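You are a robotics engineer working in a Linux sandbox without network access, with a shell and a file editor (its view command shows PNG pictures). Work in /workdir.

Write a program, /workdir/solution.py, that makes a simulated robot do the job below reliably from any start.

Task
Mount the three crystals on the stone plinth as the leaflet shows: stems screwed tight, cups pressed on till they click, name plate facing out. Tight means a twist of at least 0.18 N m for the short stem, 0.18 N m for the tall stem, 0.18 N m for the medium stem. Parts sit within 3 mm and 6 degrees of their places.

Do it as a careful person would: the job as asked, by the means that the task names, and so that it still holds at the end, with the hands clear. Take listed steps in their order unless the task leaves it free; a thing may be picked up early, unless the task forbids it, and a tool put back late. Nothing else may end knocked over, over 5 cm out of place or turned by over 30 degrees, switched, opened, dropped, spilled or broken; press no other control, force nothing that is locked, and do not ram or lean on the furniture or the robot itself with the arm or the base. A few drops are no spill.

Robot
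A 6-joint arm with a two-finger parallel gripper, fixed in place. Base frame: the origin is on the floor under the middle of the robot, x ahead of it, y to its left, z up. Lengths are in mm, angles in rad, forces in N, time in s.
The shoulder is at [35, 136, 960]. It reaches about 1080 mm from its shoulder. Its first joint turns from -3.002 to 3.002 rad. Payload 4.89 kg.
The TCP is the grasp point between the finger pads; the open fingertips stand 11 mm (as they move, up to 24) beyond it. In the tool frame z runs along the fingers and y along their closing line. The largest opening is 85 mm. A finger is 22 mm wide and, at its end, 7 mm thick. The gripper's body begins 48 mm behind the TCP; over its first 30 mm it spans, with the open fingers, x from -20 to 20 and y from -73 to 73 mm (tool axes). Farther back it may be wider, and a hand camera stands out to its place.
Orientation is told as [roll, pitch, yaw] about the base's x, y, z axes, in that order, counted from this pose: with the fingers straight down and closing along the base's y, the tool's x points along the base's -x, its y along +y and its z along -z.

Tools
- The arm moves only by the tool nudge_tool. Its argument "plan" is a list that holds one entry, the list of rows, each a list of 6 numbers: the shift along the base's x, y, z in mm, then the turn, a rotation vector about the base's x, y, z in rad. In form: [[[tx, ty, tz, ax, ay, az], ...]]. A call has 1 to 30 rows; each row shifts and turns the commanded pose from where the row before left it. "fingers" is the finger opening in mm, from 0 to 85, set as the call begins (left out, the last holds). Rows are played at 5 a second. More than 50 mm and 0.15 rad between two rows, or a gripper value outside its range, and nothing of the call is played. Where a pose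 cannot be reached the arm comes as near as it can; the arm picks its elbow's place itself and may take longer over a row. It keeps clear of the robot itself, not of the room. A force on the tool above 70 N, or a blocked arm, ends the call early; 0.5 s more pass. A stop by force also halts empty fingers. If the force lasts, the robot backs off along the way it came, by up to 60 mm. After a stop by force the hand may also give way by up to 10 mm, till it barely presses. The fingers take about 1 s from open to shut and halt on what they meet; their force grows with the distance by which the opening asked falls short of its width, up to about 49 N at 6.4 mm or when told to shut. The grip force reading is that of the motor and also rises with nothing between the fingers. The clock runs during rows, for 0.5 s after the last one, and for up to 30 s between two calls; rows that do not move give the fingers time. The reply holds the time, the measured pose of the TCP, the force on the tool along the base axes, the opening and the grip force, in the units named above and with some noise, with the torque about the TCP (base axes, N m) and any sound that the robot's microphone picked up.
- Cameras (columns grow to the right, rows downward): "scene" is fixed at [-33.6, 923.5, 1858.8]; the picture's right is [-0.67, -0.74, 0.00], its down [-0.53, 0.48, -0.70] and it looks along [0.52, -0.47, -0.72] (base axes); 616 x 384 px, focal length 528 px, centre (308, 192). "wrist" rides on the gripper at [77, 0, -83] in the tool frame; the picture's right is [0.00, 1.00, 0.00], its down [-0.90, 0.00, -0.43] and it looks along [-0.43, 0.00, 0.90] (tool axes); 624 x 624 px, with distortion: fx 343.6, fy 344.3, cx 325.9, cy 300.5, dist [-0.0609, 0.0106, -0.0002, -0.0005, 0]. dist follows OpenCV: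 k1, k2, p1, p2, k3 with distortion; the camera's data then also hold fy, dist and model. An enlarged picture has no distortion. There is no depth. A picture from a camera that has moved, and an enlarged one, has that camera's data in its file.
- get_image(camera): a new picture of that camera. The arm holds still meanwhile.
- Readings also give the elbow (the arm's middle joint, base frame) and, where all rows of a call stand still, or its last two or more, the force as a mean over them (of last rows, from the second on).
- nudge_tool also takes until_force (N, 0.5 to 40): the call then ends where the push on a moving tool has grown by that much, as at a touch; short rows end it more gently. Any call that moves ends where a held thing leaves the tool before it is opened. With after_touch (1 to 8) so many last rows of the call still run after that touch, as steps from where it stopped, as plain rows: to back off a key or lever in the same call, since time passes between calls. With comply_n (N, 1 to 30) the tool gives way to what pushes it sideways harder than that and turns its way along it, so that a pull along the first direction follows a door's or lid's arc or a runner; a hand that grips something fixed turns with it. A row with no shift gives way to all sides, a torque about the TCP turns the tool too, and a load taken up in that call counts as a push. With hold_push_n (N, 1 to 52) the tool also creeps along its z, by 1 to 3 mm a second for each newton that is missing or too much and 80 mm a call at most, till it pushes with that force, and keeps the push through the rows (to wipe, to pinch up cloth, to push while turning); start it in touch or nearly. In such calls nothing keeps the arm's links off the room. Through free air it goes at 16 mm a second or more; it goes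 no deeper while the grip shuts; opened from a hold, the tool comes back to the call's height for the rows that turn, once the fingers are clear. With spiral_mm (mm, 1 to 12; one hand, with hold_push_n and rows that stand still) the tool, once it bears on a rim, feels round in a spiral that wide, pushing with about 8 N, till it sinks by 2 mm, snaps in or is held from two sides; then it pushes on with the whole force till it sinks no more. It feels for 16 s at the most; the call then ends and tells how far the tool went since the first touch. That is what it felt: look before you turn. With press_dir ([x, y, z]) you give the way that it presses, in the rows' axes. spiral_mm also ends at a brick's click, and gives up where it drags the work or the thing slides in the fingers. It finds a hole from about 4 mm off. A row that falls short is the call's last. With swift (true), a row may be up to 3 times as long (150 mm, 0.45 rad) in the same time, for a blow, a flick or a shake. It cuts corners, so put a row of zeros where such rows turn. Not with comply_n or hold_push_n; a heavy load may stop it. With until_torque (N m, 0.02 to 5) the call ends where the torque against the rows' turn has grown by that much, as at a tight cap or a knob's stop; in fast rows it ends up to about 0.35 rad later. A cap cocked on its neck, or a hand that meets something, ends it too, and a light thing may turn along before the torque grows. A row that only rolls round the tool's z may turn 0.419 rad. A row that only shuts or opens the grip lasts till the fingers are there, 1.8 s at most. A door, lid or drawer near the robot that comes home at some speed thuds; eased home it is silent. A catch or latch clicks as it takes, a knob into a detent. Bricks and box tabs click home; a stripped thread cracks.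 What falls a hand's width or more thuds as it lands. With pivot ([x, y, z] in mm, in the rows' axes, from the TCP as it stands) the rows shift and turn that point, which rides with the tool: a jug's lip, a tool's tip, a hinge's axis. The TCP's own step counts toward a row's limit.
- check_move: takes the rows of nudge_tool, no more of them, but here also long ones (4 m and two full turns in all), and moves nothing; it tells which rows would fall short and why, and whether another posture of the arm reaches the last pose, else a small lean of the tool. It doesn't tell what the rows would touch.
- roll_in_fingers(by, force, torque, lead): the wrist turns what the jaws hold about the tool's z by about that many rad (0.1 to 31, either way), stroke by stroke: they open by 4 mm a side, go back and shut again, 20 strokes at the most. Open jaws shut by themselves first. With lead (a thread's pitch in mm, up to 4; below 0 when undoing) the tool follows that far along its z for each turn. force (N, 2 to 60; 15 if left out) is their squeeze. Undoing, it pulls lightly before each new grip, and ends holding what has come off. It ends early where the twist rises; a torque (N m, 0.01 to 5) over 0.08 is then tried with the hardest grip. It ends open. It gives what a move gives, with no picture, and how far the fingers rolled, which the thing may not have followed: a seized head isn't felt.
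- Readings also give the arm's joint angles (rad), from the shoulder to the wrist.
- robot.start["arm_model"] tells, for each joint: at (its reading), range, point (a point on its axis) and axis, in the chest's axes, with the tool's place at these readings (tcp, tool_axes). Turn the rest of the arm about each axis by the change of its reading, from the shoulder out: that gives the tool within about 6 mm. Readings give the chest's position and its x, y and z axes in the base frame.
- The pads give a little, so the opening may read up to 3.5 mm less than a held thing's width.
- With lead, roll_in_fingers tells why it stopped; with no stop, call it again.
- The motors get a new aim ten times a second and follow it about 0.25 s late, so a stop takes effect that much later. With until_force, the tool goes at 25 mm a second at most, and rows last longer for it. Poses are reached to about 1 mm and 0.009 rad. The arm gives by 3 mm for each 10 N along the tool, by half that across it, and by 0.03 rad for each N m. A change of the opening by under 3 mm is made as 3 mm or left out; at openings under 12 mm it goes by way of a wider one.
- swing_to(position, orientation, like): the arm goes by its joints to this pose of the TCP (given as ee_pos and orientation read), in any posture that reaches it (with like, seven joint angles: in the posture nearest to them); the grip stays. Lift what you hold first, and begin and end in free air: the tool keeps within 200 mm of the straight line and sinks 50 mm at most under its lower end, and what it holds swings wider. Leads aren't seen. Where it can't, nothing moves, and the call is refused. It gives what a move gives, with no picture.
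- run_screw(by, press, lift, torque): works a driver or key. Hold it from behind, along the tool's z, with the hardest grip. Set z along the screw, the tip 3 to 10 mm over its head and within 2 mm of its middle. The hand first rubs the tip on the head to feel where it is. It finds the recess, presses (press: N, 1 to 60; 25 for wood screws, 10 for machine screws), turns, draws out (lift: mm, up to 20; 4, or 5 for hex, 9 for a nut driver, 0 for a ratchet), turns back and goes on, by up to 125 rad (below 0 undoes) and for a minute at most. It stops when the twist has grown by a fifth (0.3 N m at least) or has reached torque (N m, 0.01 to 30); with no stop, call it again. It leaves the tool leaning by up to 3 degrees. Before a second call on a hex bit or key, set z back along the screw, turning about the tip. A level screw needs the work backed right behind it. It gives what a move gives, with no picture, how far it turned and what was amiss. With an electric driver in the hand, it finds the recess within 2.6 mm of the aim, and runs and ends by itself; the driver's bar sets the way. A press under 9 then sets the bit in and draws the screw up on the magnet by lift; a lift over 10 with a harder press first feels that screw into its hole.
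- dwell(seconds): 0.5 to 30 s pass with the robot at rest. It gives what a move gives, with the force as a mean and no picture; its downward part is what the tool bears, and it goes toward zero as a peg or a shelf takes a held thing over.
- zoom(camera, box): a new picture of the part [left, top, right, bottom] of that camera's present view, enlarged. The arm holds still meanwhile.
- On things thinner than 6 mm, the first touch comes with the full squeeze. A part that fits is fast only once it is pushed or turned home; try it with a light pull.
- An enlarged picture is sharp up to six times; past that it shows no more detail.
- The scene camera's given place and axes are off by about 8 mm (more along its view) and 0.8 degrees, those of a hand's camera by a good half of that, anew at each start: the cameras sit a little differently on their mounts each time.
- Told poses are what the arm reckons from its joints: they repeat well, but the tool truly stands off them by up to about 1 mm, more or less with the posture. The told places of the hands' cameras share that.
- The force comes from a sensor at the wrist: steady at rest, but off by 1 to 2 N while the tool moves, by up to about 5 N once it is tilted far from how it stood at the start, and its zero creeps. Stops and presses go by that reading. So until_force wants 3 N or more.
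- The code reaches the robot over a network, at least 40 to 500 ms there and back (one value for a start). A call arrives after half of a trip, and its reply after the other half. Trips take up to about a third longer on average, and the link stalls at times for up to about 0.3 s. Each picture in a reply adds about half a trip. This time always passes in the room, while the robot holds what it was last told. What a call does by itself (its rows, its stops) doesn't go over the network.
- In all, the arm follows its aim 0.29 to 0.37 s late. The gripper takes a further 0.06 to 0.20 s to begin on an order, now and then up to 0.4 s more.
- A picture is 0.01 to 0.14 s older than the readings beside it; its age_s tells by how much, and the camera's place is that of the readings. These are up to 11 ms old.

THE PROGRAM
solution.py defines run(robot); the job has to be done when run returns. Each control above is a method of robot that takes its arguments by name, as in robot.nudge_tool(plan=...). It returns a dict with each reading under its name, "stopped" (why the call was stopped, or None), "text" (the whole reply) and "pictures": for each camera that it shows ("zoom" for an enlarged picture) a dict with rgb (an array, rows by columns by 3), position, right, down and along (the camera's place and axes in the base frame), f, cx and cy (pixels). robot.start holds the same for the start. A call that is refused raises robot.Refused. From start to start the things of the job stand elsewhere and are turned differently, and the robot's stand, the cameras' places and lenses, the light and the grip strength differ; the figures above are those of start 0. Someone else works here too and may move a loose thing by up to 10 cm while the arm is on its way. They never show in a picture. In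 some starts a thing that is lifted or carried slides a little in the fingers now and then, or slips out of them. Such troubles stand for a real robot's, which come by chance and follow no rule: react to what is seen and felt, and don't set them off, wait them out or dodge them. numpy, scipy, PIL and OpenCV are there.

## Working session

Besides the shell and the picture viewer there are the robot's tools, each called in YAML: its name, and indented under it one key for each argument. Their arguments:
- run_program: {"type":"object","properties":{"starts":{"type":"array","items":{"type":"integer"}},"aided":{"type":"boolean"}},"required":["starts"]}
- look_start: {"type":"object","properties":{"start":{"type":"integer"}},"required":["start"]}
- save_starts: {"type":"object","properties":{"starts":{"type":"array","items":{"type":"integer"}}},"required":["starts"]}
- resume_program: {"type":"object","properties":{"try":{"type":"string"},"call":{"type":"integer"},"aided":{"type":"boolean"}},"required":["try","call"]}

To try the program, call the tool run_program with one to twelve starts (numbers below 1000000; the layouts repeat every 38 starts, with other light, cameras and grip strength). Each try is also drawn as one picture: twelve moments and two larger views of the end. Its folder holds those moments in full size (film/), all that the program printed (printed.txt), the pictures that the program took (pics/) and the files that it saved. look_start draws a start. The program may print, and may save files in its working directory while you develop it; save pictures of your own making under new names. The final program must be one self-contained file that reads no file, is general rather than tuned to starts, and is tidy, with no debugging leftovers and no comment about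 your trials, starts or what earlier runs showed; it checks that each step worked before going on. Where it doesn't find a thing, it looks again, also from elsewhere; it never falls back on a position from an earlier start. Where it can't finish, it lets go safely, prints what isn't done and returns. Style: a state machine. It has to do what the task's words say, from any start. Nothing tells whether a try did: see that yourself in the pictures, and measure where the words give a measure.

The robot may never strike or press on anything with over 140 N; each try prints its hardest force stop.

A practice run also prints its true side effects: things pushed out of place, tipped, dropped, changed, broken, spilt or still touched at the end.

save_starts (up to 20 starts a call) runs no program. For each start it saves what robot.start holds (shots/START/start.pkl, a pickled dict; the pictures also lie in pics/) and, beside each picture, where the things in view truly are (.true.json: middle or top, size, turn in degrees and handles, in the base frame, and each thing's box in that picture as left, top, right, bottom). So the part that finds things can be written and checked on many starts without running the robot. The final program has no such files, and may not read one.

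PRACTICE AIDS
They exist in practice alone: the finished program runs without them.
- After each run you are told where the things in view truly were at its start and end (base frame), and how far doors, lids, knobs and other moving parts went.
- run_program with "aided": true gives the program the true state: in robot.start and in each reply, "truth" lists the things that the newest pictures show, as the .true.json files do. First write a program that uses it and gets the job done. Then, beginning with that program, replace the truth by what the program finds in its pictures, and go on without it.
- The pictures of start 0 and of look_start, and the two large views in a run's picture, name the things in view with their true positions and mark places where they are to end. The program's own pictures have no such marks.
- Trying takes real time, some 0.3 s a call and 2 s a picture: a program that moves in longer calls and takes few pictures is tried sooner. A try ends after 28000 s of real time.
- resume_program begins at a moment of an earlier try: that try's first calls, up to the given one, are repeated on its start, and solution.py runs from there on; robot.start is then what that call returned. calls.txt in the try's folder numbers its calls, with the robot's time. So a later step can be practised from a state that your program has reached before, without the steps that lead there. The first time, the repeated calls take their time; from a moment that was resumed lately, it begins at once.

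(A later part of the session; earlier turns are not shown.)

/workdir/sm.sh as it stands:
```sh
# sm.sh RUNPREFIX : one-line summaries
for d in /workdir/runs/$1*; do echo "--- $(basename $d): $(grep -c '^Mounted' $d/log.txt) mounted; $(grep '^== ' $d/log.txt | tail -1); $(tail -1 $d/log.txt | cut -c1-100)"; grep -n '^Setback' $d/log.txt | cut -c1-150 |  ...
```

run_program:
  starts: [20,8,13,14]
  aided: true

```text
start 20: the program ran to its end; ended at 1859 s after 980 calls; force stops 0; side effects: none; picture: runs/018_start20/film.png
truly, at the start (base frame, mm): stone plinth middle [760.0, 197.0, 764.0], turned -70.0 degrees; step plate middle [573.0, 271.0, 761.0], turned -98.0 degrees; name plate middle [765.0, -25.0, 765.0], turned -90.0 degrees; rose quartz ball middle [579.0, -161.0, 764.0], turned -93.0 degrees; amethyst point middle [511.0, 38.0, 778.0], turned 180.0 degrees; selenite tower middle [865.0, -130.0, 774.0], turned -20.0 degrees; short stem middle [549.0, 525.0, 753.0], turned 168.0 degrees; claw cup middle [581.0, 645.0, 757.0], turned -136.0 degrees; tall stem middle [781.0, 606.0, 753.0], turned -39.0 degrees; deep cup middle [715.0, 433.0, 766.0], turned -74.0 degrees; medium stem middle [702.0, 370.0, 753.0], turned -113.0 degrees; wide cup middle [803.0, 474.0, 753.0], turned 39.0 degrees; plate rest middle [573.0, 271.0, 749.0], turned -98.0 degrees; crystal board middle [690.0, -25.0, 749.0], turned -90.0 degrees; peg board middle [690.0, 485.0, 749.0], turned -90.0 degrees
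truly, at the end (base frame, mm): stone plinth middle [764.0, 198.0, 764.0], turned -69.0 degrees; step plate middle [777.0, 204.0, 776.0], turned -69.0 degrees; name plate middle [765.0, -25.0, 765.0], turned -90.0 degrees; rose quartz ball middle [579.0, -161.0, 764.0], turned -93.0 degrees; amethyst point middle [511.0, 38.0, 778.0], turned 180.0 degrees; selenite tower middle [865.0, -130.0, 774.0], turned -20.0 degrees; short stem middle [748.0, 278.0, 806.0], turned 170.0 degrees; claw cup middle [748.0, 278.0, 841.0], turned -174.0 degrees; tall stem middle [777.0, 203.0, 833.0], turned 125.0 degrees; deep cup middle [777.0, 203.0, 895.0], turned -86.0 degrees; medium stem middle [805.0, 129.0, 818.0], turned 175.0 degrees; wide cup middle [803.0, 474.0, 753.0], turned 39.0 degrees; plate rest middle [573.0, 271.0, 749.0], turned -98.0 degrees; crystal board middle [690.0, -25.0, 749.0], turned -90.0 degrees; peg board middle [690.0, 485.0, 749.0], turned -90.0 degrees

start 8: the program ran to its end; ended at 1974 s after 1011 calls; force stops 0; side effects: none; picture: runs/018_start8/film.png
truly, at the start (base frame, mm): stone plinth middle [772.0, 79.0, 764.0], turned -95.0 degrees; step plate middle [630.0, 45.0, 761.0], turned -97.0 degrees; name plate middle [785.0, -207.0, 765.0], turned -92.0 degrees; rose quartz ball middle [619.0, -209.0, 774.0], turned -167.0 degrees; amethyst point middle [722.0, -324.0, 751.0], turned -41.0 degrees; selenite tower middle [893.0, -206.0, 774.0], turned 86.0 degrees; short stem middle [553.0, 204.0, 753.0], turned -142.0 degrees; claw cup middle [603.0, 346.0, 757.0], turned 106.0 degrees; tall stem middle [589.0, 240.0, 754.0], turned 37.0 degrees; deep cup middle [755.0, 464.0, 756.0], turned -177.0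 degrees; medium stem middle [691.0, 483.0, 753.0], turned -159.0 degrees; wide cup middle [888.0, 37.0, 750.0], turned -155.0 degrees; plate rest middle [630.0, 45.0, 749.0], turned -97.0 degrees; crystal board middle [710.0, -204.0, 749.0], turned -92.0 degrees; peg board middle [740.0, 335.0, 749.0], turned -90.0 degrees
truly, at the end (base frame, mm): stone plinth middle [772.0, 79.0, 764.0], turned -95.0 degrees; step plate middle [786.0, 78.0, 776.0], turned -95.0 degrees; name plate middle [785.0, -207.0, 765.0], turned -92.0 degrees; rose quartz ball middle [619.0, -209.0, 774.0], turned -167.0 degrees; amethyst point middle [722.0, -324.0, 751.0], turned -41.0 degrees; selenite tower middle [893.0, -206.0, 774.0], turned 86.0 degrees; short stem middle [793.0, 157.0, 806.0], turned -80.0 degrees; claw cup middle [793.0, 157.0, 841.0], turned 86.0 degrees; tall stem middle [786.0, 78.0, 833.0], turned -121.0 degrees; deep cup middle [786.0, 78.0, 895.0], turned 164.0 degrees; medium stem middle [779.0, -2.0, 818.0], turned 148.0 degrees; wide cup middle [779.0, -2.0, 860.0], turned -141.0 degrees; plate rest middle [630.0, 45.0, 749.0], turned -97.0 degrees; crystal board middle [710.0, -204.0, 749.0], turned -92.0 degrees; peg board middle [740.0, 335.0, 749.0], turned -90.0 degrees

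start 13: the program ran to its end; ended at 1805 s after 1096 calls; force stops 0; side effects: none; picture: runs/018_start13/film.png
truly, at the start (base frame, mm): stone plinth middle [418.0, -723.0, 764.0], turned 70.0 degrees; step plate middle [286.0, -630.0, 761.0], turned -132.0 degrees; name plate middle [204.0, -932.0, 765.0], turned -135.0 degrees; rose quartz ball middle [245.0, -527.0, 764.0], turned 164.0 degrees; amethyst point middle [327.0, -888.0, 778.0], turned 154.0 degrees; selenite tower middle [97.0, -725.0, 774.0], turned -106.0 degrees; short stem middle [640.0, -605.0, 753.0], turned -104.0 degrees; claw cup middle [543.0, -580.0, 767.0], turned -120.0 degrees; tall stem middle [615.0, -563.0, 759.0], turned -67.0 degrees; deep cup middle [436.0, -391.0, 756.0], turned -20.0 degrees; medium stem middle [362.0, -485.0, 753.0], turned 107.0 degrees; wide cup middle [704.0, -498.0, 750.0], turned 67.0 degrees; peg board middle [551.0, -514.0, 749.0], turned -130.0 degrees; plate rest middle [286.0, -630.0, 749.0], turned -132.0 degrees; blue lead middle [669.0, -258.0, 743.0]
truly, at the end (base frame, mm): stone plinth middle [418.0, -724.0, 764.0], turned 71.0 degrees; step plate middle [404.0, -719.0, 776.0], turned -109.0 degrees; name plate middle [204.0, -932.0, 765.0], turned -135.0 degrees; rose quartz ball middle [245.0, -527.0, 764.0], turned 164.0 degrees; amethyst point middle [327.0, -888.0, 778.0], turned 154.0 degrees; selenite tower middle [97.0, -725.0, 774.0], turned -106.0 degrees; short stem middle [379.0, -795.0, 806.0], turned -45.0 degrees; claw cup middle [379.0, -795.0, 841.0], turned -138.0 degrees; tall stem middle [405.0, -719.0, 833.0], turned 56.0 degrees; deep cup middle [408.0, -569.0, 756.0], turned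 -84.0 degrees; medium stem middle [430.0, -643.0, 818.0], turned 128.0 degrees; wide cup middle [704.0, -498.0, 750.0], turned 67.0 degrees; peg board middle [551.0, -514.0, 749.0], turned -130.0 degrees; plate rest middle [286.0, -630.0, 749.0], turned -132.0 degrees; blue lead middle [669.0, -258.0, 743.0]

start 14: the program ran to its end; ended at 771 s after 345 calls; force stops 0; side effects: none; picture: runs/018_start14/film.png
truly, at the start (base frame, mm): stone plinth middle [920.0, 262.0, 764.0], turned -84.0 degrees; step plate middle [654.0, 182.0, 761.0], turned -76.0 degrees; name plate middle [956.0, 6.0, 765.0], turned -93.0 degrees; rose quartz ball middle [868.0, -113.0, 764.0], turned 41.0 degrees; amethyst point middle [791.0, -158.0, 778.0], turned -6.0 degrees; selenite tower middle [729.0, -74.0, 774.0], turned 114.0 degrees; short stem middle [622.0, 477.0, 753.0], turned 104.0 degrees; claw cup middle [766.0, 326.0, 757.0], turned -60.0 degrees; tall stem middle [608.0, 372.0, 750.0], turned 111.0 degrees; deep cup middle [691.0, 440.0, 766.0], turned 71.0 degrees; medium stem middle [645.0, 541.0, 753.0], turned -18.0 degrees; wide cup middle [731.0, 639.0, 750.0], turned -42.0 degrees; plate rest middle [654.0, 182.0, 749.0], turned -76.0 degrees
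truly, at the end (base frame, mm): stone plinth middle [920.0, 263.0, 764.0], turned -83.0 degrees; step plate middle [935.0, 264.0, 776.0], turned -83.0 degrees; name plate middle [956.0, 6.0, 765.0], turned -93.0 degrees; rose quartz ball middle [868.0, -113.0, 764.0], turned 41.0 degrees; amethyst point middle [791.0, -158.0, 778.0], turned -6.0 degrees; selenite tower middle [729.0, -74.0, 774.0], turned 114.0 degrees; short stem middle [925.0, 344.0, 806.0], turned 36.0 degrees; claw cup middle [766.0, 326.0, 757.0], turned -60.0 degrees; tall stem middle [934.0, 264.0, 834.0], turned 93.0 degrees; deep cup middle [691.0, 440.0, 766.0], turned 71.0 degrees; medium stem middle [645.0, 541.0, 753.0], turned -18.0 degrees; wide cup middle [731.0, 639.0, 750.0], turned -42.0 degrees; crystal stand leaflet middle [1133.0, 163.0, 873.0], turned -93.0 degrees; peg board middle [790.0, 485.0, 749.0], turned -90.0 degrees; crystal board middle [881.0, 10.0, 749.0], turned -93.0 degrees; plate rest middle [654.0, 182.0, 749.0], turned -76.0 degrees
```

```bash
cd /workdir; ./sm.sh 018; grep -v '^#\|^==\|^JUDGE\|^FLAT' runs/018_start20/log.txt | head -100 | cut -c1-170
```

```text
--- 018_start13: 5 mounted; == withdraw deep cup (call 1095, cpu 313, real 2137); Not done: deep cup, wide cup, rose quartz ball, amethyst point, selenite tower, name plate.
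138:Setback: the short stem left the fingers.
796:Setback: the deep cup left the fingers.
876:Setback: the deep cup left the fingers.
949:Setback: there is no way to take the deep cup.
1015:Setback: there is no way to take the deep cup.
1081:Setback: there is no way to take the deep cup.
1147:Setback: there is no way to take the deep cup.
1221:Setback: there is no way to take the deep cup.
--- 018_start14: 2 mounted; == withdraw tall stem (call 345, cpu 65, real 913); Not done: tall stem, medium stem, claw cup, deep cup, wide cup, rose quartz ball, amethyst point, se
457:Setback: a pose is out of reach.
459:Setback: a pose is out of reach.
461:Setback: a pose is out of reach.
463:Setback: a pose is out of reach.
465:Setback: a pose is out of reach.
467:Setback: a pose is out of reach.
469:Setback: a pose is out of reach.
471:Setback: a pose is out of reach.
--- 018_start20: 5 mounted; == withdraw deep cup (call 979, cpu 296, real 2157); Not done: deep cup, wide cup, rose quartz ball, amethyst point, selenite tower, name plate.
729:Setback: the deep cup is not where it was.
791:Setback: the deep cup is not where it was.
853:Setback: the deep cup is not where it was.
916:Setback: the deep cup is not where it was.
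971:Setback: the deep cup is nowhere to be seen.
1026:Setback: the deep cup is not where it was.
1088:Setback: the deep cup is not where it was.
1150:Setback: the deep cup is not where it was.
--- 018_start8: 6 mounted; == withdraw wide cup (call 1010, cpu 407, real 2297); Not done: wide cup, rose quartz ball, amethyst point, selenite tower, name plate.
735:Setback: the wide cup is not where it was.
796:Setback: the wide cup is not where it was.
857:Setback: the wide cup is not where it was.
918:Setback: the wide cup is not where it was.
979:Setback: the wide cup is not where it was.
1040:Setback: the wide cup is not where it was.
1101:Setback: the wide cup is not where it was.
1166:Setback: there is no way to take the wide cup.
PARTS {'shor': 0.45, 'tall': 0.6, 'medi': 0.54, 'claw': 0.45, 'deep': 0.62, 'wide': 0.56, 'rose': 0.9, 'amet': 0.64, 'sele': 0.68}
INSPECT step plate 0.8 [ 0.2  0.  -0.1] err[-0.1,-0.1,0.3] tilt 0/0 yaw+180.0
MISFIT step plate 212.0 -15.1 0.483
MISFIT step plate 212.0 -15.1 0.483
MOVE step plate True w 44 slant 0 open 60 merit 11.6 [773. 201. 774.] 1.0
LAST LOOK step plate 0.1 0.81 err[-0.1,-0.1,0.3] tilt 0/0 yaw+180.0
HOLD step plate 0.81 [-0.3 -0.4 -0.6] 0.0 held: err[-0.3,-0.1,-0.7] tilt 0/0 yaw+180.0 seen: err[0.1,0.2,-0.1] tilt 0/0 yaw+180.0
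HOLD step plate 0.85 [-0.2  0.1  0.3] -0.002 held: err[-0.5,-0.9,-0.5] tilt 0/0 yaw+179.8 seen: err[-0.4,-0.3,-0.2] tilt 0/0 yaw+179.8
PLINTH 0.86 0.2 err[-0.0,-0.6,0.4] tilt 0/0 yaw-0.3
LOWERED step plate 2.0
INSPECT step plate 0.75 [0.2 0.3 0. ] err[0.3,-0.6,0.4] tilt 0/0 yaw+179.7
MISFIT step plate 0.4 0.0 0.001
MISFIT step plate 0.4 0.0 0.001
Mounted: step plate.
INSPECT short stem 0.82 [-0.4  0.1 -0.6] err[0.2,0.0,-0.1] tilt 95/95
MISFIT short stem 300.3 -23.8 1.652
MISFIT short stem 300.3 -23.8 1.652
MOVE short stem False w 25 slant 60 open 41 merit 3.9 [643. 163. 740.] 1.0
LAST LOOK short stem 0.8 0.83 err[0.2,0.0,-0.1] tilt 95/95
HOLD short stem 0.81 [-0.6 -0.3 -0.3] -0.005 held: err[0.3,-0.0,-0.1] tilt 95/95 seen: err[-0.1,-0.3,0.3] tilt 95/95
HOLD short stem 0.84 [-0.8  0.2  0.5] -0.002 held: err[-0.4,0.4,0.1] tilt 0/0 seen: err[-0.5,0.1,-1.2] tilt 0/0
LOWERED short stem 3.1
INSPECT short stem 0.83 [-0.3 -0.5  1.1] err[-0.3,0.1,0.1] tilt 0/0
MISFIT short stem 154.2 -38.7 0.0
MISFIT short stem 154.2 -38.7 0.0
MOVE short stem True w 25 slant 0 open 41 merit 21.8 [746. 276. 779.] 1.0
LAST LOOK short stem 0.2 0.84 err[-0.3,0.1,0.1] tilt 0/0
HOLD short stem 0.78 [-0.8 -0.5  0.7] 0.011 held: err[-0.6,0.2,0.1] tilt 0/0 seen: err[-0.0,1.2,-0.6] tilt 1/0
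HOLD short stem 0.77 [0.  0.1 0.2] 0.0 held: err[0.0,-0.1,-0.5] tilt 0/0 seen: err[0.9,0.7,-1.4] tilt 1/0
PLINTH 0.9 0.1 err[-0.0,-0.6,0.4] tilt 0/0 yaw-0.3
LOWERED short stem 5.2
SCREWED short stem True 24.7 2.1 0.0 [ 0.4 -0.2  0. ] 0.34
INSPECT short stem 0.78 [-0.7  1.   0. ] err[0.5,-0.5,-0.1] tilt 0/0
MISFIT short stem 1.2 0.0 0.0
MISFIT short stem 1.2 0.0 0.0
Mounted: short stem.
INSPECT tall stem 0.79 [ 0.2  0.6 -1.3] err[0.6,-1.2,0.3] tilt 91/91
MISFIT tall stem 439.4 -24.2 1.596
MISFIT tall stem 439.4 -24.2 1.596
MOVE tall stem False w 14 slant 60 open 20 merit 5.2 [643. 145. 740.] 1.0
LAST LOOK tall stem 1.0 0.78 err[0.6,-1.2,0.3] tilt 91/91
HOLD tall stem 0.73 [-0.5 -0.2  0.1] -0.003 held: err[0.7,-0.1,0.4] tilt 91/91 seen: err[0.4,0.4,0.5] tilt 92/91
HOLD tall stem 0.74 [0.  0.5 0. ] -0.001 held: err[0.0,-0.7,0.2] tilt 0/0 seen: err[-0.2,-0.8,-0.3] tilt 1/0
LOWERED tall stem 4.3
INSPECT tall stem 0.76 [ 0.  -0.  -0.2] err[0.1,-0.2,-0.5] tilt 0/0
MISFIT tall stem 141.7 -38.9 0.0
MISFIT tall stem 141.7 -38.9 0.0
MOVE tall stem True w 25 slant 0 open 41 merit 19.9 [773. 201. 779.] 1.0
LAST LOOK tall stem 0.4 0.76 err[0.1,-0.2,-0.5] tilt 0/0
HOLD tall stem 0.73 [-0.7 -0.3  0.7] 0.006 held: err[0.2,-0.2,-0.5] tilt 0/0 seen: err[0.2,-1.4,-1.2] tilt 0/0
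HOLD tall stem 0.68 [-0.  -0.6  0.1] -0.0 held: err[0.1,-0.0,-0.0] tilt 0/0 seen: err[0.4,-1.4,-0.8] tilt 0/0
PLINTH 0.94 1.2 err[-0.0,-1.6,0.4] tilt 0/0 yaw-0.3
LOWERED tall stem 5.0
SCREWED tall stem True 25.8 2.0 0.1 [-0.2 -0.3  0. ] 0.33
INSPECT tall stem 0.72 [1.1 1.  0.2] err[0.3,-0.9,0.6] tilt 0/0
MISFIT tall stem 1.5 0.2 0.0
MISFIT tall stem 1.5 0.2 0.0
Mounted: tall stem.
INSPECT medium stem 0.81 [ 0.4  0.2 -0.6] err[0.6,-0.5,-0.7] tilt 92/92
MISFIT medium stem 296.2 -24.1 1.609
MISFIT medium stem 296.2 -24.1 1.609
MOVE medium stem False w 14 slant 45 open 20 merit 8.1 [643. 127. 740.] 1.0
LAST LOOK medium stem 0.1 0.82 err[0.6,-0.5,-0.7] tilt 92/92
HOLD medium stem 0.77 [-0.8 -0.2  0.4] -0.014 held: err[-0.2,-0.2,0.2] tilt 92/92 seen: err[-0.2,-0.6,-0.1] tilt 91/92
HOLD medium stem 0.78 [ 0.4 -0.2 -0.5] 0.012 held: err[0.2,-0.3,0.4] tilt 0/0 seen: err[0.2,-0.8,0.8] tilt 0/0
LOWERED medium stem 4.5
INSPECT medium stem 0.79 [-0.3 -0.5 -0.6] err[0.7,-0.4,-0.8] tilt 0/0
MISFIT medium stem 157.4 -39.1 0.0
MISFIT medium stem 157.4 -39.1 0.0
MOVE medium stem True w 25 slant 0 open 41 merit 21.9 [800. 126. 779.] 1.0
LAST LOOK medium stem 0.2 0.79 err[0.7,-0.4,-0.8] tilt 0/0
HOLD medium stem 0.78 [-0.5 -0.   0.5] 0.009 held: err[0.7,-0.2,-0.8] tilt 0/0 seen: err[1.5,-0.3,-1.2] tilt 0/0
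HOLD medium stem 0.74 [ 0.  -0.1  0.1] 0.002 held: err[0.0,0.2,-0.4] tilt 0/0 seen: err[0.9,-0.1,-0.9] tilt 1/0
PLINTH 0.87 2.0 err[-1.0,-1.6,0.4] tilt 0/0 yaw-0.3
LOWERED medium stem 8.5
FELT medium stem 4.6
SCREWED medium stem True 25.5 2.1 0.0 [-0.4 -2.   0. ] 0.36
INSPECT medium stem 0.76 [5.4 2.5 0.2] err[0.5,-0.7,0.6] tilt 0/0
MISFIT medium stem 6.0 0.2 0.0
INSPECT plinth 0.8 [ 3.6  1.4 -0.1] err[-0.4,-0.1,0.3] tilt 0/0 yaw+0.0
MISFIT medium stem 0.2 0.3 0.0
Mounted: medium stem.
INSPECT claw cup 0.78 [-0.   0.5 -0.8] err[0.4,-0.0,0.1] tilt 0/0
MISFIT claw cup 403.4 -83.7 0.0
MISFIT claw cup 403.4 -83.7 0.0
MOVE claw cup True w 43 slant 0 open 59 merit 22.2 [748. 278. 824.] 1.0
LAST LOOK claw cup 0.7 0.81 err[0.4,-0.0,0.1] tilt 0/0
HOLD claw cup 0.76 [-0.5 -0.3 -0.4] 0.008 held: err[0.4,-0.0,0.1] tilt 0/1 seen: err[1.1,0.2,0.4] tilt 0/1
HOLD claw cup 0.76 [-0.1 -0.1 -0.3] 0.026 held: err[-0.8,-0.6,0.6] tilt 0/1 seen: err[0.3,-0.9,1.2] tilt 2/1
PLINTH 0.63 0.9 err[-0.4,-0.1,0.3] tilt 0/0 yaw+0.0
LOWERED claw cup 1.7
PRESSED claw cup 0.2 heard: snap
INSPECT claw cup 0.79 [ 0.1 -0.4  0.7] err[-0.2,-0.5,0.7] tilt 0/0
MISFIT claw cup 0.1 0.9 0.0
MISFIT claw cup 0.1 0.9 0.0
Mounted: claw cup.
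INSPECT deep cup 0.88 [ 0.2 -0.2 -1. ] err[0.2,-0.5,-0.3] tilt 0/0
MISFIT deep cup 237.7 -129.1 0.0
MISFIT deep cup 237.7 -129.1 0.0
MOVE deep cup True w 32 slant 0 open 48 merit 24.6 [777. 203. 879.] 1.0
```

```bash
cd /workdir && cat > seg.sh <<'EOF'
# seg.sh RUN from_regex nlines [occurrence]
f=$(ls -d /workdir/runs/$1)/log.txt; n=$(grep -n "$2" $f | sed -n "${4:-1}p" | cut -d: -f1); sed -n "$((n-${5:-0})),$((n+$3))p" $f | sed 's/<[a-z_<]*//; s/until_/u/; s/fingers=\([0-9.]*\)/f\1/; s/stopped in row/stop/; s/ t[0-9]* / /' | cut -c1-${W:-190}
EOF
chmod +x seg.sh; ./seg.sh 018_start20 '== insert medium' 66
```

```text
== insert medium stem (call 392, cpu 61, real 986)
#393 hover 5 | [800.5,126.1,863.5] [0.000,0.010,-0.185] F[0.7,-1.1,-1.3] M[0.15,0.08,-0.01] g24.4/46 
#394 settle 2 | [800.3,126.2,862.9] [0.000,0.010,-0.185] F[0.4,-0.8,-1.1] M[0.10,0.05,-0.01] g24.4/46 
#395 settle 2 | [800.1,125.1,862.1] [0.002,0.010,-0.185] F[0.2,-0.7,-1.0] M[0.08,0.03,-0.01] g24.4/46 
#396 settle 2 | [800.4,125.8,862.9] [0.000,0.010,-0.185] F[0.2,-1.2,-1.1] M[0.16,0.02,0.00] g24.4/46 
#397 lower 15 uforce=4.0| [801.1,126.2,856.2] [0.002,0.009,-0.185] F[0.9,0.2,-1.0] M[0.05,-0.04,-0.01] g24.4/46 stop 8: touch
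LOWERED medium stem 8.5
#398 feel_in 10 hold_push_n=8.0 spiral_mm=3.5| [801.3,127.0,852.3] [0.000,0.009,-0.185] F[-0.1,1.6,5.9] M[0.11,-0.07,0.02] g24.4/46 the tool went since the first touch: [0.1, 0.1, 0.0]; stop
FELT medium stem 4.6
== fasten medium stem (call 398, cpu 61, real 1004)
#399 fingers 1 f22.4| [801.3,127.0,852.3] [0.002,0.009,-0.185] F[-0.2,-1.2,0.7] M[0.12,0.01,0.01] g24.4/19 
#400 screw 29 utorque=0.09| [800.9,126.8,851.9] [0.000,0.007,-2.285] F[-3.9,-0.1,-2.3] M[0.01,0.02,0.03] g24.4/19 
#401 fingers 1 f34.4| [800.9,126.8,852.0] [0.000,0.009,-2.287] F[0.4,-0.1,-0.3] M[-0.04,0.10,0.00] g34.6/0 
#402 screw 10 swift=True| [802.1,127.5,851.5] [0.002,0.007,-0.188] F[-0.2,-1.2,1.1] M[0.13,-0.02,0.00] g34.6/0 
#403 fingers 1 f22.4| [802.0,126.9,851.8] [0.000,0.009,-0.190] F[-0.7,-2.9,1.2] M[0.10,-0.05,0.01] g24.8/16 
#404 screw 29 utorque=0.09| [800.8,126.4,851.2] [-0.002,0.003,-2.284] F[-3.7,-3.0,1.1] M[0.01,0.00,0.01] g24.8/16 
#405 fingers 1 f34.4| [800.8,126.3,851.2] [-0.002,0.005,-2.284] F[0.1,-0.6,0.8] M[0.06,0.04,-0.01] g34.6/0 
#406 screw 10 swift=True| [802.8,127.4,852.3] [0.000,0.010,-0.185] F[-0.3,-0.9,0.5] M[0.10,-0.01,0.00] g34.6/0 
#407 fingers 1 f22.4| [802.8,127.1,852.4] [-0.002,0.010,-0.185] F[-0.9,-2.1,0.5] M[0.11,-0.09,-0.01] g24.8/16 
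#408 screw 29 utorque=0.09| [800.2,126.3,851.9] [-0.002,0.002,-2.283] F[-7.6,-5.0,2.7] M[0.07,0.24,0.02] g24.8/16 
#409 fingers 1 f34.4| [800.1,126.2,851.9] [-0.002,0.002,-2.283] F[0.2,-0.6,1.2] M[0.09,0.05,-0.02] g34.0/0 
#410 screw 10 swift=True| [803.3,127.3,852.2] [0.002,0.010,-0.187] F[-0.0,-0.5,1.1] M[0.04,-0.04,-0.03] g34.0/0 
#411 fingers 1 f22.4| [803.1,126.9,852.2] [0.002,0.010,-0.187] F[-0.7,-2.2,1.3] M[0.02,-0.03,-0.01] g24.4/17 
#412 screw 29 utorque=0.09| [800.3,125.9,851.6] [-0.002,0.000,-2.285] F[-10.6,-5.1,2.7] M[0.08,0.28,0.03] g24.4/17 
#413 fingers 1 f34.4| [800.2,125.9,851.6] [-0.002,0.002,-2.286] F[0.0,-0.8,1.0] M[0.09,0.05,-0.01] g34.6/0 
#414 screw 10 swift=True| [804.1,127.8,852.2] [0.001,0.011,-0.190] F[0.1,-1.1,0.5] M[0.15,0.01,-0.02] g34.6/0 
#415 fingers 1 f22.4| [803.9,126.7,852.4] [0.000,0.011,-0.192] F[-0.5,-2.9,0.7] M[0.16,0.02,0.01] g24.8/17 
#416 screw 29 utorque=0.09| [800.6,126.1,851.8] [-0.003,0.005,-2.290] F[-11.6,-5.1,3.3] M[-0.03,0.13,0.03] g24.4/18 
#417 fingers 1 f34.4| [800.4,126.1,851.7] [-0.001,0.005,-2.290] F[-0.3,-0.8,1.0] M[0.06,-0.01,-0.02] g34.6/0 
#418 screw 10 swift=True| [804.6,127.8,852.3] [0.000,0.011,-0.190] F[0.2,-0.6,0.7] M[0.08,0.08,-0.01] g34.6/0 
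#419 fingers 1 f22.4| [804.5,126.7,852.4] [-0.002,0.011,-0.190] F[-0.4,-2.5,0.9] M[0.11,0.00,0.00] g24.8/16 
#420 screw 29 utorque=0.09| [801.0,126.4,852.0] [-0.003,0.002,-2.287] F[-12.0,-5.2,3.2] M[-0.07,0.12,-0.03] g24.4/18 
#421 fingers 1 f34.4| [801.7,126.2,851.8] [-0.003,0.002,-2.288] F[-0.4,-0.6,1.1] M[0.08,0.03,-0.01] g34.6/0 
#422 screw 10 swift=True| [805.4,127.7,852.4] [0.004,0.011,-0.192] F[0.1,-0.7,0.5] M[0.04,0.01,-0.01] g34.6/0 
#423 fingers 1 f22.4| [805.2,126.7,852.6] [0.002,0.011,-0.192] F[-0.6,-2.2,1.8] M[-0.02,0.05,-0.01] g24.8/17 
#424 screw 29 utorque=0.09| [801.8,126.1,852.1] [-0.003,0.001,-2.292] F[-11.5,-5.8,2.6] M[-0.02,0.14,-0.03] g24.4/15 
#425 fingers 1 f34.4| [801.0,126.0,851.9] [-0.003,0.001,-2.294] F[0.3,-0.7,0.4] M[0.06,0.04,-0.02] g34.6/0 
#426 screw 10 swift=True| [805.9,127.8,852.3] [0.003,0.012,-0.194] F[-0.1,-0.8,0.3] M[0.05,-0.02,-0.01] g34.6/0 
#427 fingers 1 f22.4| [805.7,127.0,852.8] [0.002,0.012,-0.186] F[-0.9,-2.4,1.6] M[0.03,-0.01,-0.01] g24.8/16 
#428 screw 29 utorque=0.09| [803.2,126.3,851.9] [-0.002,0.005,-2.284] F[-7.4,-4.9,2.7] M[0.00,0.26,0.03] g24.8/17 
#429 fingers 1 f34.4| [803.1,126.3,851.9] [-0.002,0.005,-2.284] F[0.6,-1.0,0.6] M[0.12,0.10,0.00] g34.0/0 
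#430 screw 10 swift=True| [806.4,128.0,852.3] [0.000,0.007,-0.188] F[0.1,-1.0,0.5] M[0.13,0.00,0.00] g34.0/0 
#431 fingers 1 f22.4| [806.5,128.1,852.4] [0.002,0.007,-0.190] F[0.0,-0.8,0.4] M[0.17,0.00,-0.04] g24.8/17 
#432 screw 29 utorque=0.09| [804.4,127.4,852.1] [-0.002,0.004,-2.292] F[-5.9,-2.7,2.3] M[0.13,0.26,0.01] g24.8/16 
#433 fingers 1 f34.4| [804.3,127.4,852.0] [-0.002,0.004,-2.293] F[0.4,-0.7,0.5] M[0.08,0.08,-0.02] g34.6/0 
#434 screw 10 swift=True| [806.7,128.4,852.0] [0.000,0.010,-0.187] F[0.4,-0.9,0.8] M[0.14,0.04,-0.02] g34.6/0 
#435 fingers 1 f22.4| [806.7,128.2,852.1] [0.000,0.010,-0.187] F[0.2,-0.8,0.8] M[0.14,0.01,-0.01] g24.8/16 
#436 screw 29 utorque=0.09| [804.5,127.8,851.5] [-0.002,0.002,-2.288] F[-7.3,-5.0,2.4] M[0.09,0.27,0.04] g24.4/18 
#437 fingers 1 f34.4| [804.5,127.7,851.4] [-0.002,0.002,-2.290] F[0.5,-0.8,0.8] M[0.09,0.07,0.01] g34.6/0 
#438 screw 10 swift=True| [807.0,128.8,851.8] [-0.002,0.010,-0.194] F[-0.1,-0.8,0.4] M[0.13,-0.03,-0.02] g34.6/0 
#439 fingers 1 f22.4| [806.9,128.3,851.9] [-0.003,0.010,-0.194] F[-0.4,-2.5,0.4] M[0.09,0.06,-0.01] g24.8/16 
#440 screw 29 utorque=0.09| [804.4,127.5,851.8] [-0.003,-0.002,-2.288] F[-11.8,-4.8,2.5] M[0.02,0.24,0.03] g24.8/16 
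#441 fingers 1 f34.4| [804.3,127.5,851.7] [-0.003,-0.002,-2.288] F[0.2,-0.8,0.3] M[0.09,0.04,-0.01] g34.0/0 
#442 screw 10 swift=True| [807.8,128.8,851.7] [0.004,0.009,-0.190] F[0.1,-1.0,0.5] M[0.16,0.05,-0.01] g34.0/0 
#443 fingers 1 f22.4| [807.8,128.2,852.1] [0.002,0.009,-0.192] F[-0.5,-2.6,0.7] M[0.05,0.05,-0.01] g24.8/17 
#444 screw 29 utorque=0.09| [805.1,127.7,851.8] [-0.007,0.000,-2.286] F[-12.2,-5.3,2.5] M[-0.02,0.22,0.03] g24.4/18 
#445 fingers 1 f34.4| [804.6,127.6,851.6] [-0.007,0.000,-2.286] F[0.1,-0.9,0.5] M[0.12,0.02,-0.03] g34.6/0 
#446 screw 10 swift=True| [808.5,128.8,852.0] [0.000,0.012,-0.195] F[0.1,-0.8,0.4] M[0.05,0.02,-0.02] g34.6/0 
#447 fingers 1 f22.4| [808.4,127.9,852.3] [-0.003,0.012,-0.197] F[-0.6,-2.6,0.3] M[0.08,-0.01,-0.03] g24.8/17 
#448 screw 29 utorque=0.09| [808.2,127.1,851.9] [-0.007,0.012,-0.478] F[0.2,-1.1,0.7] M[-0.06,0.00,-0.04] g24.8/16 stop 5: the torque grew by the amount asked
#449 fingers 1 f0.0| [808.1,127.1,851.9] [-0.005,0.012,-0.477] F[0.0,-0.8,0.6] M[0.06,-0.02,0.00] g24.8/44 
#450 tighten 3 | [808.1,127.0,851.9] [-0.005,0.012,-0.492] F[-0.3,-0.7,0.2] M[0.05,-0.02,0.04] g24.8/45 
#451 tighten 3 | [808.0,127.0,851.8] [-0.003,0.014,-0.510] F[-0.2,-1.0,0.3] M[0.23,-0.12,0.04] g24.8/44 
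#452 tighten 3 | [808.0,126.9,851.8] [-0.002,0.014,-0.518] F[-0.2,-0.9,0.2] M[0.03,-0.06,0.00] g24.8/44 
#453 tighten 3 | [808.0,126.9,851.8] [0.000,0.012,-0.536] F[-0.2,-1.1,0.3] M[0.10,-0.01,0.12] g24.8/44 
#454 tighten 3 | [807.9,126.8,851.7] [0.001,0.012,-0.550] F[-0.1,-0.9,0.6] M[0.06,-0.01,0.13] g24.8/43 
#455 tighten 3 | [807.9,126.8,851.7] [-0.001,0.011,-0.562] F[-0.1,-1.1,0.7] M[0.21,-0.02,0.15] g24.4/44 
```

```bash
cd /workdir && ./seg.sh 018_start20 '== insert deep' 24; ./seg.sh 018_start14 'Setback' 1 1 12; ./seg.sh 018_start8 '== insert wide' 24 | grep -v pic; grep -h 'SCREWED\|PRESSED\|FELT' runs/018*/log.txt
```

```text
== insert deep cup (call 529, cpu 66, real 1335)
#530 hover 5 | [776.5,203.5,920.2] [-0.003,0.012,-0.154] F[0.3,-1.1,0.0] M[0.13,0.04,-0.01] g31.7/46 
#531 settle 2 | [775.5,203.8,920.9] [-0.005,0.012,-0.154] F[0.2,-1.4,-0.4] M[0.17,0.05,-0.01] g31.7/46 
#532 settle 2 | [775.4,202.7,920.6] [-0.005,0.012,-0.154] F[0.1,-1.0,-0.6] M[0.14,0.04,-0.01] g31.7/45 
#533 settle 2 | [776.5,202.4,921.5] [-0.005,0.012,-0.154] F[-0.1,-1.3,-0.4] M[0.16,0.00,-0.02] g31.7/46 
#534 settle 2 | [775.5,203.8,921.3] [-0.005,0.012,-0.154] F[-0.6,-1.3,-0.8] M[0.17,-0.07,-0.01] g31.7/46 
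#535 settle 2 | [775.8,202.6,921.0] [-0.003,0.012,-0.154] F[-0.1,-1.1,-0.6] M[0.14,0.00,-0.02] g31.7/46 
#536 lower 14 uforce=4.0| [776.3,203.0,912.9] [-0.003,0.010,-0.154] F[1.9,-0.4,0.1] M[0.09,0.01,-0.01] g31.7/46 stop 8: touch
LOWERED deep cup 5.8
== fasten deep cup (call 536, cpu 66, real 1345)
#537 feel_in 10 hold_push_n=50.0 spiral_mm=3.5| [776.7,203.4,877.0] [0.000,0.038,-0.136] F[0.5,-1.7,13.7] M[0.14,0.02,0.02] g33.3/42 the tool went since the first touch: [0.3, 0.1, -29.8]; h
PRESSED deep cup -30.1 heard: snap
#538 fingers 1 f49.3| [776.7,203.4,877.0] [0.000,0.038,-0.136] F[0.2,-1.1,0.5] M[0.14,0.05,-0.01] g49.5/0 
#539 let_go 5 | [778.6,203.5,920.7] [0.000,0.038,-0.136] F[0.7,-1.1,0.2] M[0.14,0.11,-0.03] g49.5/0 
== locate deep cup (call 539, cpu 66, real 1367)
#540 travel 6 f85.0| [738.9,190.1,1009.4] [0.140,-0.536,-0.187] F[-0.8,1.0,0.1] M[-0.20,-0.05,-0.08] g85.1/0 
#541 pic108 look_round
#542 travel 10 | [821.4,283.0,985.1] [-0.530,0.087,0.129] F[-1.3,1.4,2.4] M[0.01,-0.17,0.05] g85.1/0 
#543 pic109 look_round
#544 travel 11 | [828.7,114.7,976.7] [0.450,0.306,-0.389] F[1.2,-2.3,-1.6] M[0.35,0.20,0.06] g85.1/0 
#545 pic110 look_round
INSPECT deep cup 0.4 [3.3 0.9 8.6] err[1.7,0.7,-21.8] tilt 6/0
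Setback: the deep cup is not where it was.
== recover deep cup (call 545, cpu 66, real 1375)
== search deep cup (call 545, cpu 66, real 1375)
#336 tighten 3 | [935.0,263.0,880.9] [-0.011,-0.145,-0.862] F[-0.4,-0.5,0.7] M[-0.01,0.21,0.07] g24.4/44 
#337 tighten 3 | [934.9,263.0,880.9] [-0.009,-0.143,-0.878] F[-1.7,-0.7,0.8] M[0.03,-0.01,0.11] g24.4/44 
#338 tighten 3 | [934.9,262.9,880.9] [-0.009,-0.143,-0.892] F[-1.9,-1.0,0.8] M[0.18,0.16,0.19] g24.4/44 
#339 tighten 3 | [934.9,262.9,880.9] [-0.007,-0.143,-0.906] F[-1.8,-1.0,0.7] M[0.08,-0.01,0.24] g24.4/44 
#340 tighten 3 | [934.9,262.9,881.0] [-0.007,-0.141,-0.916] F[-1.6,-0.8,0.7] M[0.24,-0.07,0.28] g24.4/45 
#341 tighten 3 | [934.9,262.8,881.0] [-0.007,-0.142,-0.929] F[-1.5,-0.7,0.6] M[-0.05,0.20,0.20] g24.4/44 
#342 tighten 3 | [934.8,262.9,881.0] [-0.009,-0.149,-0.946] F[-1.7,-0.6,0.1] M[-0.11,0.25,0.18] g24.4/45 
#343 tighten 3 | [934.9,262.8,880.9] [-0.009,-0.147,-0.960] F[-3.9,-1.5,0.1] M[0.10,-0.18,0.39] g24.4/44 
SCREWED tall stem True 27.0 1.8 0.3 [ 3.2 -1.3  0. ] 0.36
#344 fingers 1 f34.9| [935.2,262.9,880.4] [-0.010,-0.147,-0.969] F[-0.7,-0.4,0.2] M[0.07,-0.03,0.02] g34.8/0 
#345 let_go 5 | [930.5,268.1,924.2] [-0.007,-0.147,-0.969] F[0.5,-0.3,0.1] M[0.06,0.06,0.02] g34.8/0 
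== locate tall stem (call 345, cpu 65, real 913)
Setback: a pose is out of reach.
== recover tall stem (call 345, cpu 65, real 913)
== insert wide cup (call 518, cpu 66, real 1277)
#519 hover 5 | [778.4,-2.4,891.9] [0.000,0.012,0.445] F[0.8,0.0,0.1] M[-0.02,0.13,0.04] g43.8/42 
#520 lower 14 uforce=4.0| [779.3,-2.2,879.5] [0.000,0.012,0.445] F[0.8,-0.3,-0.6] M[0.05,-0.03,0.01] g43.8/42 stop 11: touch
LOWERED wide cup 1.5
== fasten wide cup (call 520, cpu 66, real 1282)
#521 feel_in 10 hold_push_n=50.0 spiral_mm=3.5| [778.9,-2.5,839.2] [0.011,0.016,0.463] F[0.5,0.0,16.1] M[-0.05,0.08,0.06] g43.8/34 the tool went since the first touch: [-0.4, -0.1, -39.1]; h
PRESSED wide cup -38.8 heard: snap
#522 fingers 1 f59.8| [778.9,-2.5,839.2] [0.011,0.016,0.463] F[0.6,-0.1,0.8] M[0.03,0.12,0.02] g59.8/0 
#523 let_go 5 | [779.9,-2.9,883.0] [0.011,0.016,0.463] F[0.1,-0.1,0.7] M[0.00,0.03,0.03] g59.8/0 
== locate wide cup (call 523, cpu 67, real 1304)
#524 travel 8 | [816.7,-70.1,949.5] [0.519,-0.127,0.140] F[1.7,1.0,2.7] M[-0.34,0.28,0.18] g59.8/0 
#525 fingers 1 f85.0| [816.6,-69.9,949.5] [0.519,-0.127,0.140] F[1.6,1.1,2.7] M[-0.32,0.27,0.18] g85.0/0 
#527 travel 16 | [740.2,87.5,934.5] [-0.709,-0.169,0.672] F[-1.3,0.2,-3.3] M[-0.20,-0.42,0.09] g85.0/0 
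#529 travel 8 | [845.4,68.3,1003.2] [-0.077,0.311,0.660] F[0.3,0.3,0.1] M[-0.05,0.05,0.00] g85.0/0 
INSPECT wide cup 0.36 [-5.5 -4.  18.9] err[-3.5,-3.1,-21.1] tilt 10/0
Setback: the wide cup is not where it was.
== recover wide cup (call 530, cpu 67, real 1312)
== search wide cup (call 530, cpu 67, real 1312)
#531 travel 8 | [820.8,159.7,976.8] [0.136,0.550,1.548] F[0.3,1.0,-1.4] M[-0.22,0.03,-0.03] g85.0/0 
#533 travel 13 | [788.5,-135.9,997.4] [0.447,-0.359,0.573] F[1.9,1.0,3.1] M[-0.36,0.30,0.20] g85.0/0 
FELT short stem 4.8
SCREWED short stem True 25.2 2.1 0.0 [-0.6 -0.5  0. ] 0.35
SCREWED tall stem True 25.2 2.1 0.0 [-3.6  0.3  0. ] 0.34
SCREWED medium stem True 25.2 2.1 0.0 [0.6 1.6 0. ] 0.35
PRESSED claw cup -1.0 heard: snap
SCREWED short stem True 25.4 1.2 0.9 [0.4 0.  0. ] 0.32
SCREWED tall stem True 27.0 1.8 0.3 [ 3.2 -1.3  0. ] 0.36
SCREWED short stem True 24.7 2.1 0.0 [ 0.4 -0.2  0. ] 0.34
SCREWED tall stem True 25.8 2.0 0.1 [-0.2 -0.3  0. ] 0.33
FELT medium stem 4.6
SCREWED medium stem True 25.5 2.1 0.0 [-0.4 -2.   0. ] 0.36
PRESSED claw cup 0.2 heard: snap
PRESSED deep cup -30.1 heard: snap
SCREWED short stem True 25.2 1.9 0.2 [-0.2 -0.3  0. ] 0.34
SCREWED tall stem True 25.2 2.1 0.0 [ 0.8 -1.   0. ] 0.35
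SCREWED medium stem True 25.6 2.1 0.0 [-0. -0.  0.] 0.4
PRESSED claw cup 0.3 heard: snap
PRESSED deep cup -5.1 heard: snap
PRESSED wide cup -38.8 heard: snap
```

```bash
cd /workdir && grep -n '^ *400\b' runs/018_start20/calls.txt | cut -c1-300; ./seg.sh 018_start13 'Setback' 3 1 12 | grep -v 'pic\|MISFIT';  ./seg.sh 018_start13 'Setback' 1 2 16 | grep -v 'pic\|MISFIT\|settle'; ./seg.sh 018_start13 'Setback' 1 3 22 | grep -v 'pic\|MISFIT\|settle'; ./seg.sh 018_start13 'Setback' 0 4 6 | grep -v 'pic\|MISFIT\|settle'
```

```text
400:400 858.0 s nudge_tool
MOVE short stem False w 25 slant 60 open 31 merit 7.1 [ 556. -682.  740.] 1.0
#89 travel 16 f31.0| [602.0,-602.7,806.9] [-0.032,-0.604,-0.005] F[-1.3,-0.5,0.2] M[0.09,-0.17,0.01] g30.7/0 
LAST LOOK short stem 0.8 0.69 err[0.0,-0.3,0.1] tilt 95/95
#91 take 10 uforce=9.0| [627.4,-605.0,769.6] [-0.032,-0.604,-0.005] F[-1.2,-0.3,0.3] M[0.08,-0.15,-0.01] g30.7/0 
#92 fingers 1 f0.0| [627.4,-604.9,769.7] [-0.032,-0.604,-0.005] F[-1.4,-0.3,0.6] M[0.09,-0.18,0.01] g24.8/39 
#93 fingers 1 f0.0| [627.4,-604.9,769.7] [-0.032,-0.604,-0.005] F[-1.3,-0.4,0.8] M[0.10,-0.13,0.02] g24.8/38 
HOLD short stem 0.5 [-0.2  0.1  0.3] 0.001 held: err[0.0,0.4,0.1] tilt 95/95 seen: err[0.3,0.5,-0.1] tilt 94/95
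#95 lift 5 uforce=16.0| [626.8,-605.2,793.8] [-0.030,-0.602,-0.005] F[-1.1,-0.4,-1.6] M[0.09,-0.15,0.00] g24.8/39 
== carry short stem (call 95, cpu 78, real 258)
#96 travel 21 | [598.6,-640.3,815.1] [-0.101,0.236,0.133] F[0.2,0.1,-0.8] M[-0.04,0.06,-0.01] g0.0/31 stop 11: the held thing left the tool
Setback: the short stem left the fingers.
== recover short stem (call 96, cpu 78, real 261)
== search short stem (call 96, cpu 78, real 261)
#97 travel 8 f85.0| [670.7,-584.3,1018.9] [0.036,0.251,0.757] F[-0.1,-0.3,-0.6] M[0.02,0.00,0.01] g84.7/0 
INSPECT deep cup 0.82 [-0.4 -3.9  3.8] err[-0.5,-0.7,-0.2] tilt 0/0
== decide deep cup (call 572, cpu 136, real 1364)
== grasp deep cup (call 572, cpu 136, real 1364)
MOVE deep cup True w 32 slant 0 open 48 merit 23.5 [ 404. -720.  879.] 1.0
#573 travel 14 f48.0| [435.0,-392.7,820.3] [0.000,0.002,0.196] F[0.3,-0.4,-1.6] M[0.07,0.05,-0.01] g48.1/0 
LAST LOOK deep cup 0.5 0.81 err[-0.5,-0.7,-0.2] tilt 0/0
#576 take 10 uforce=9.0| [435.6,-391.6,775.5] [0.000,0.004,0.196] F[0.1,-0.3,-1.3] M[0.03,0.01,0.00] g48.1/0 
#577 fingers 1 f0.0| [435.7,-391.7,775.5] [0.000,0.004,0.196] F[0.0,-0.3,-1.2] M[0.03,-0.01,-0.01] g31.8/39 
#578 fingers 1 f0.0| [435.7,-391.7,775.5] [0.000,0.004,0.196] F[0.1,-0.4,-1.2] M[0.05,0.00,0.00] g31.8/39 
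HOLD deep cup 0.81 [-1.3 -0.2  1.5] 0.0 held: err[-0.5,0.3,-0.2] tilt 0/0 seen: err[0.8,0.3,-1.7] tilt 0/0
#580 lift 5 uforce=16.0| [435.6,-391.6,799.1] [0.000,0.004,0.196] F[0.1,-0.5,-2.2] M[0.08,0.02,-0.01] g0.0/7 stop 5: the held thing left the tool
Setback: the deep cup left the fingers.
== recover deep cup (call 580, cpu 136, real 1374)
#621 travel 9 | [460.7,-276.9,849.1] [-0.518,0.457,0.714] F[0.4,-1.1,-1.0] M[0.06,0.01,-0.04] g85.1/0 
INSPECT deep cup 0.77 [ 0.7  0.  -0.2] err[-0.2,-0.6,-0.2] tilt 0/0
== decide deep cup (call 622, cpu 147, real 1434)
== grasp deep cup (call 622, cpu 147, real 1434)
MOVE deep cup True w 32 slant 0 open 48 merit 23.4 [ 404. -720.  879.] 1.0
#623 travel 28 f48.0| [436.0,-393.3,819.1] [0.002,0.000,-2.328] F[0.0,-0.4,-1.9] M[0.04,0.02,-0.01] g48.1/0 
LAST LOOK deep cup 0.4 0.78 err[-0.2,-0.6,-0.2] tilt 0/0
#628 take 10 uforce=9.0| [436.2,-391.2,775.9] [0.002,-0.002,-2.328] F[0.2,-0.4,-1.5] M[0.06,0.03,0.00] g48.1/0 
#629 fingers 1 f0.0| [436.2,-391.2,776.0] [0.002,-0.002,-2.328] F[-0.0,-0.1,0.1] M[0.07,0.04,0.01] g31.8/39 
#630 fingers 1 f0.0| [436.2,-391.2,776.0] [0.002,-0.002,-2.328] F[-0.1,0.0,1.3] M[0.08,0.01,0.01] g31.8/38 
HOLD deep cup 0.8 [-1.3 -0.1  1.3] -0.004 held: err[-0.2,-0.7,-0.2] tilt 0/0 seen: err[-1.1,-1.5,-1.5] tilt 0/0
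#632 lift 5 uforce=16.0| [436.3,-391.6,798.8] [0.002,-0.002,-2.328] F[0.2,-0.1,-2.4] M[0.02,0.04,-0.01] g31.8/39 
== carry deep cup (call 632, cpu 147, real 1447)
#633 travel 16 | [424.1,-513.7,854.2] [-0.001,0.005,-2.288] F[0.1,-0.6,-1.8] M[0.08,0.03,-0.01] g0.0/17 stop 6: the held thing left the tool
Setback: the deep cup left the fingers.
== recover deep cup (call 633, cpu 147, real 1449)
INSPECT deep cup 0.71 [-0.   0.1  0.4] err[-0.4,-0.4,0.0] tilt 90/90
== decide deep cup (call 675, cpu 160, real 1512)
== make_room deep cup (call 675, cpu 162, real 1514)
Setback: there is no way to take the deep cup.
```

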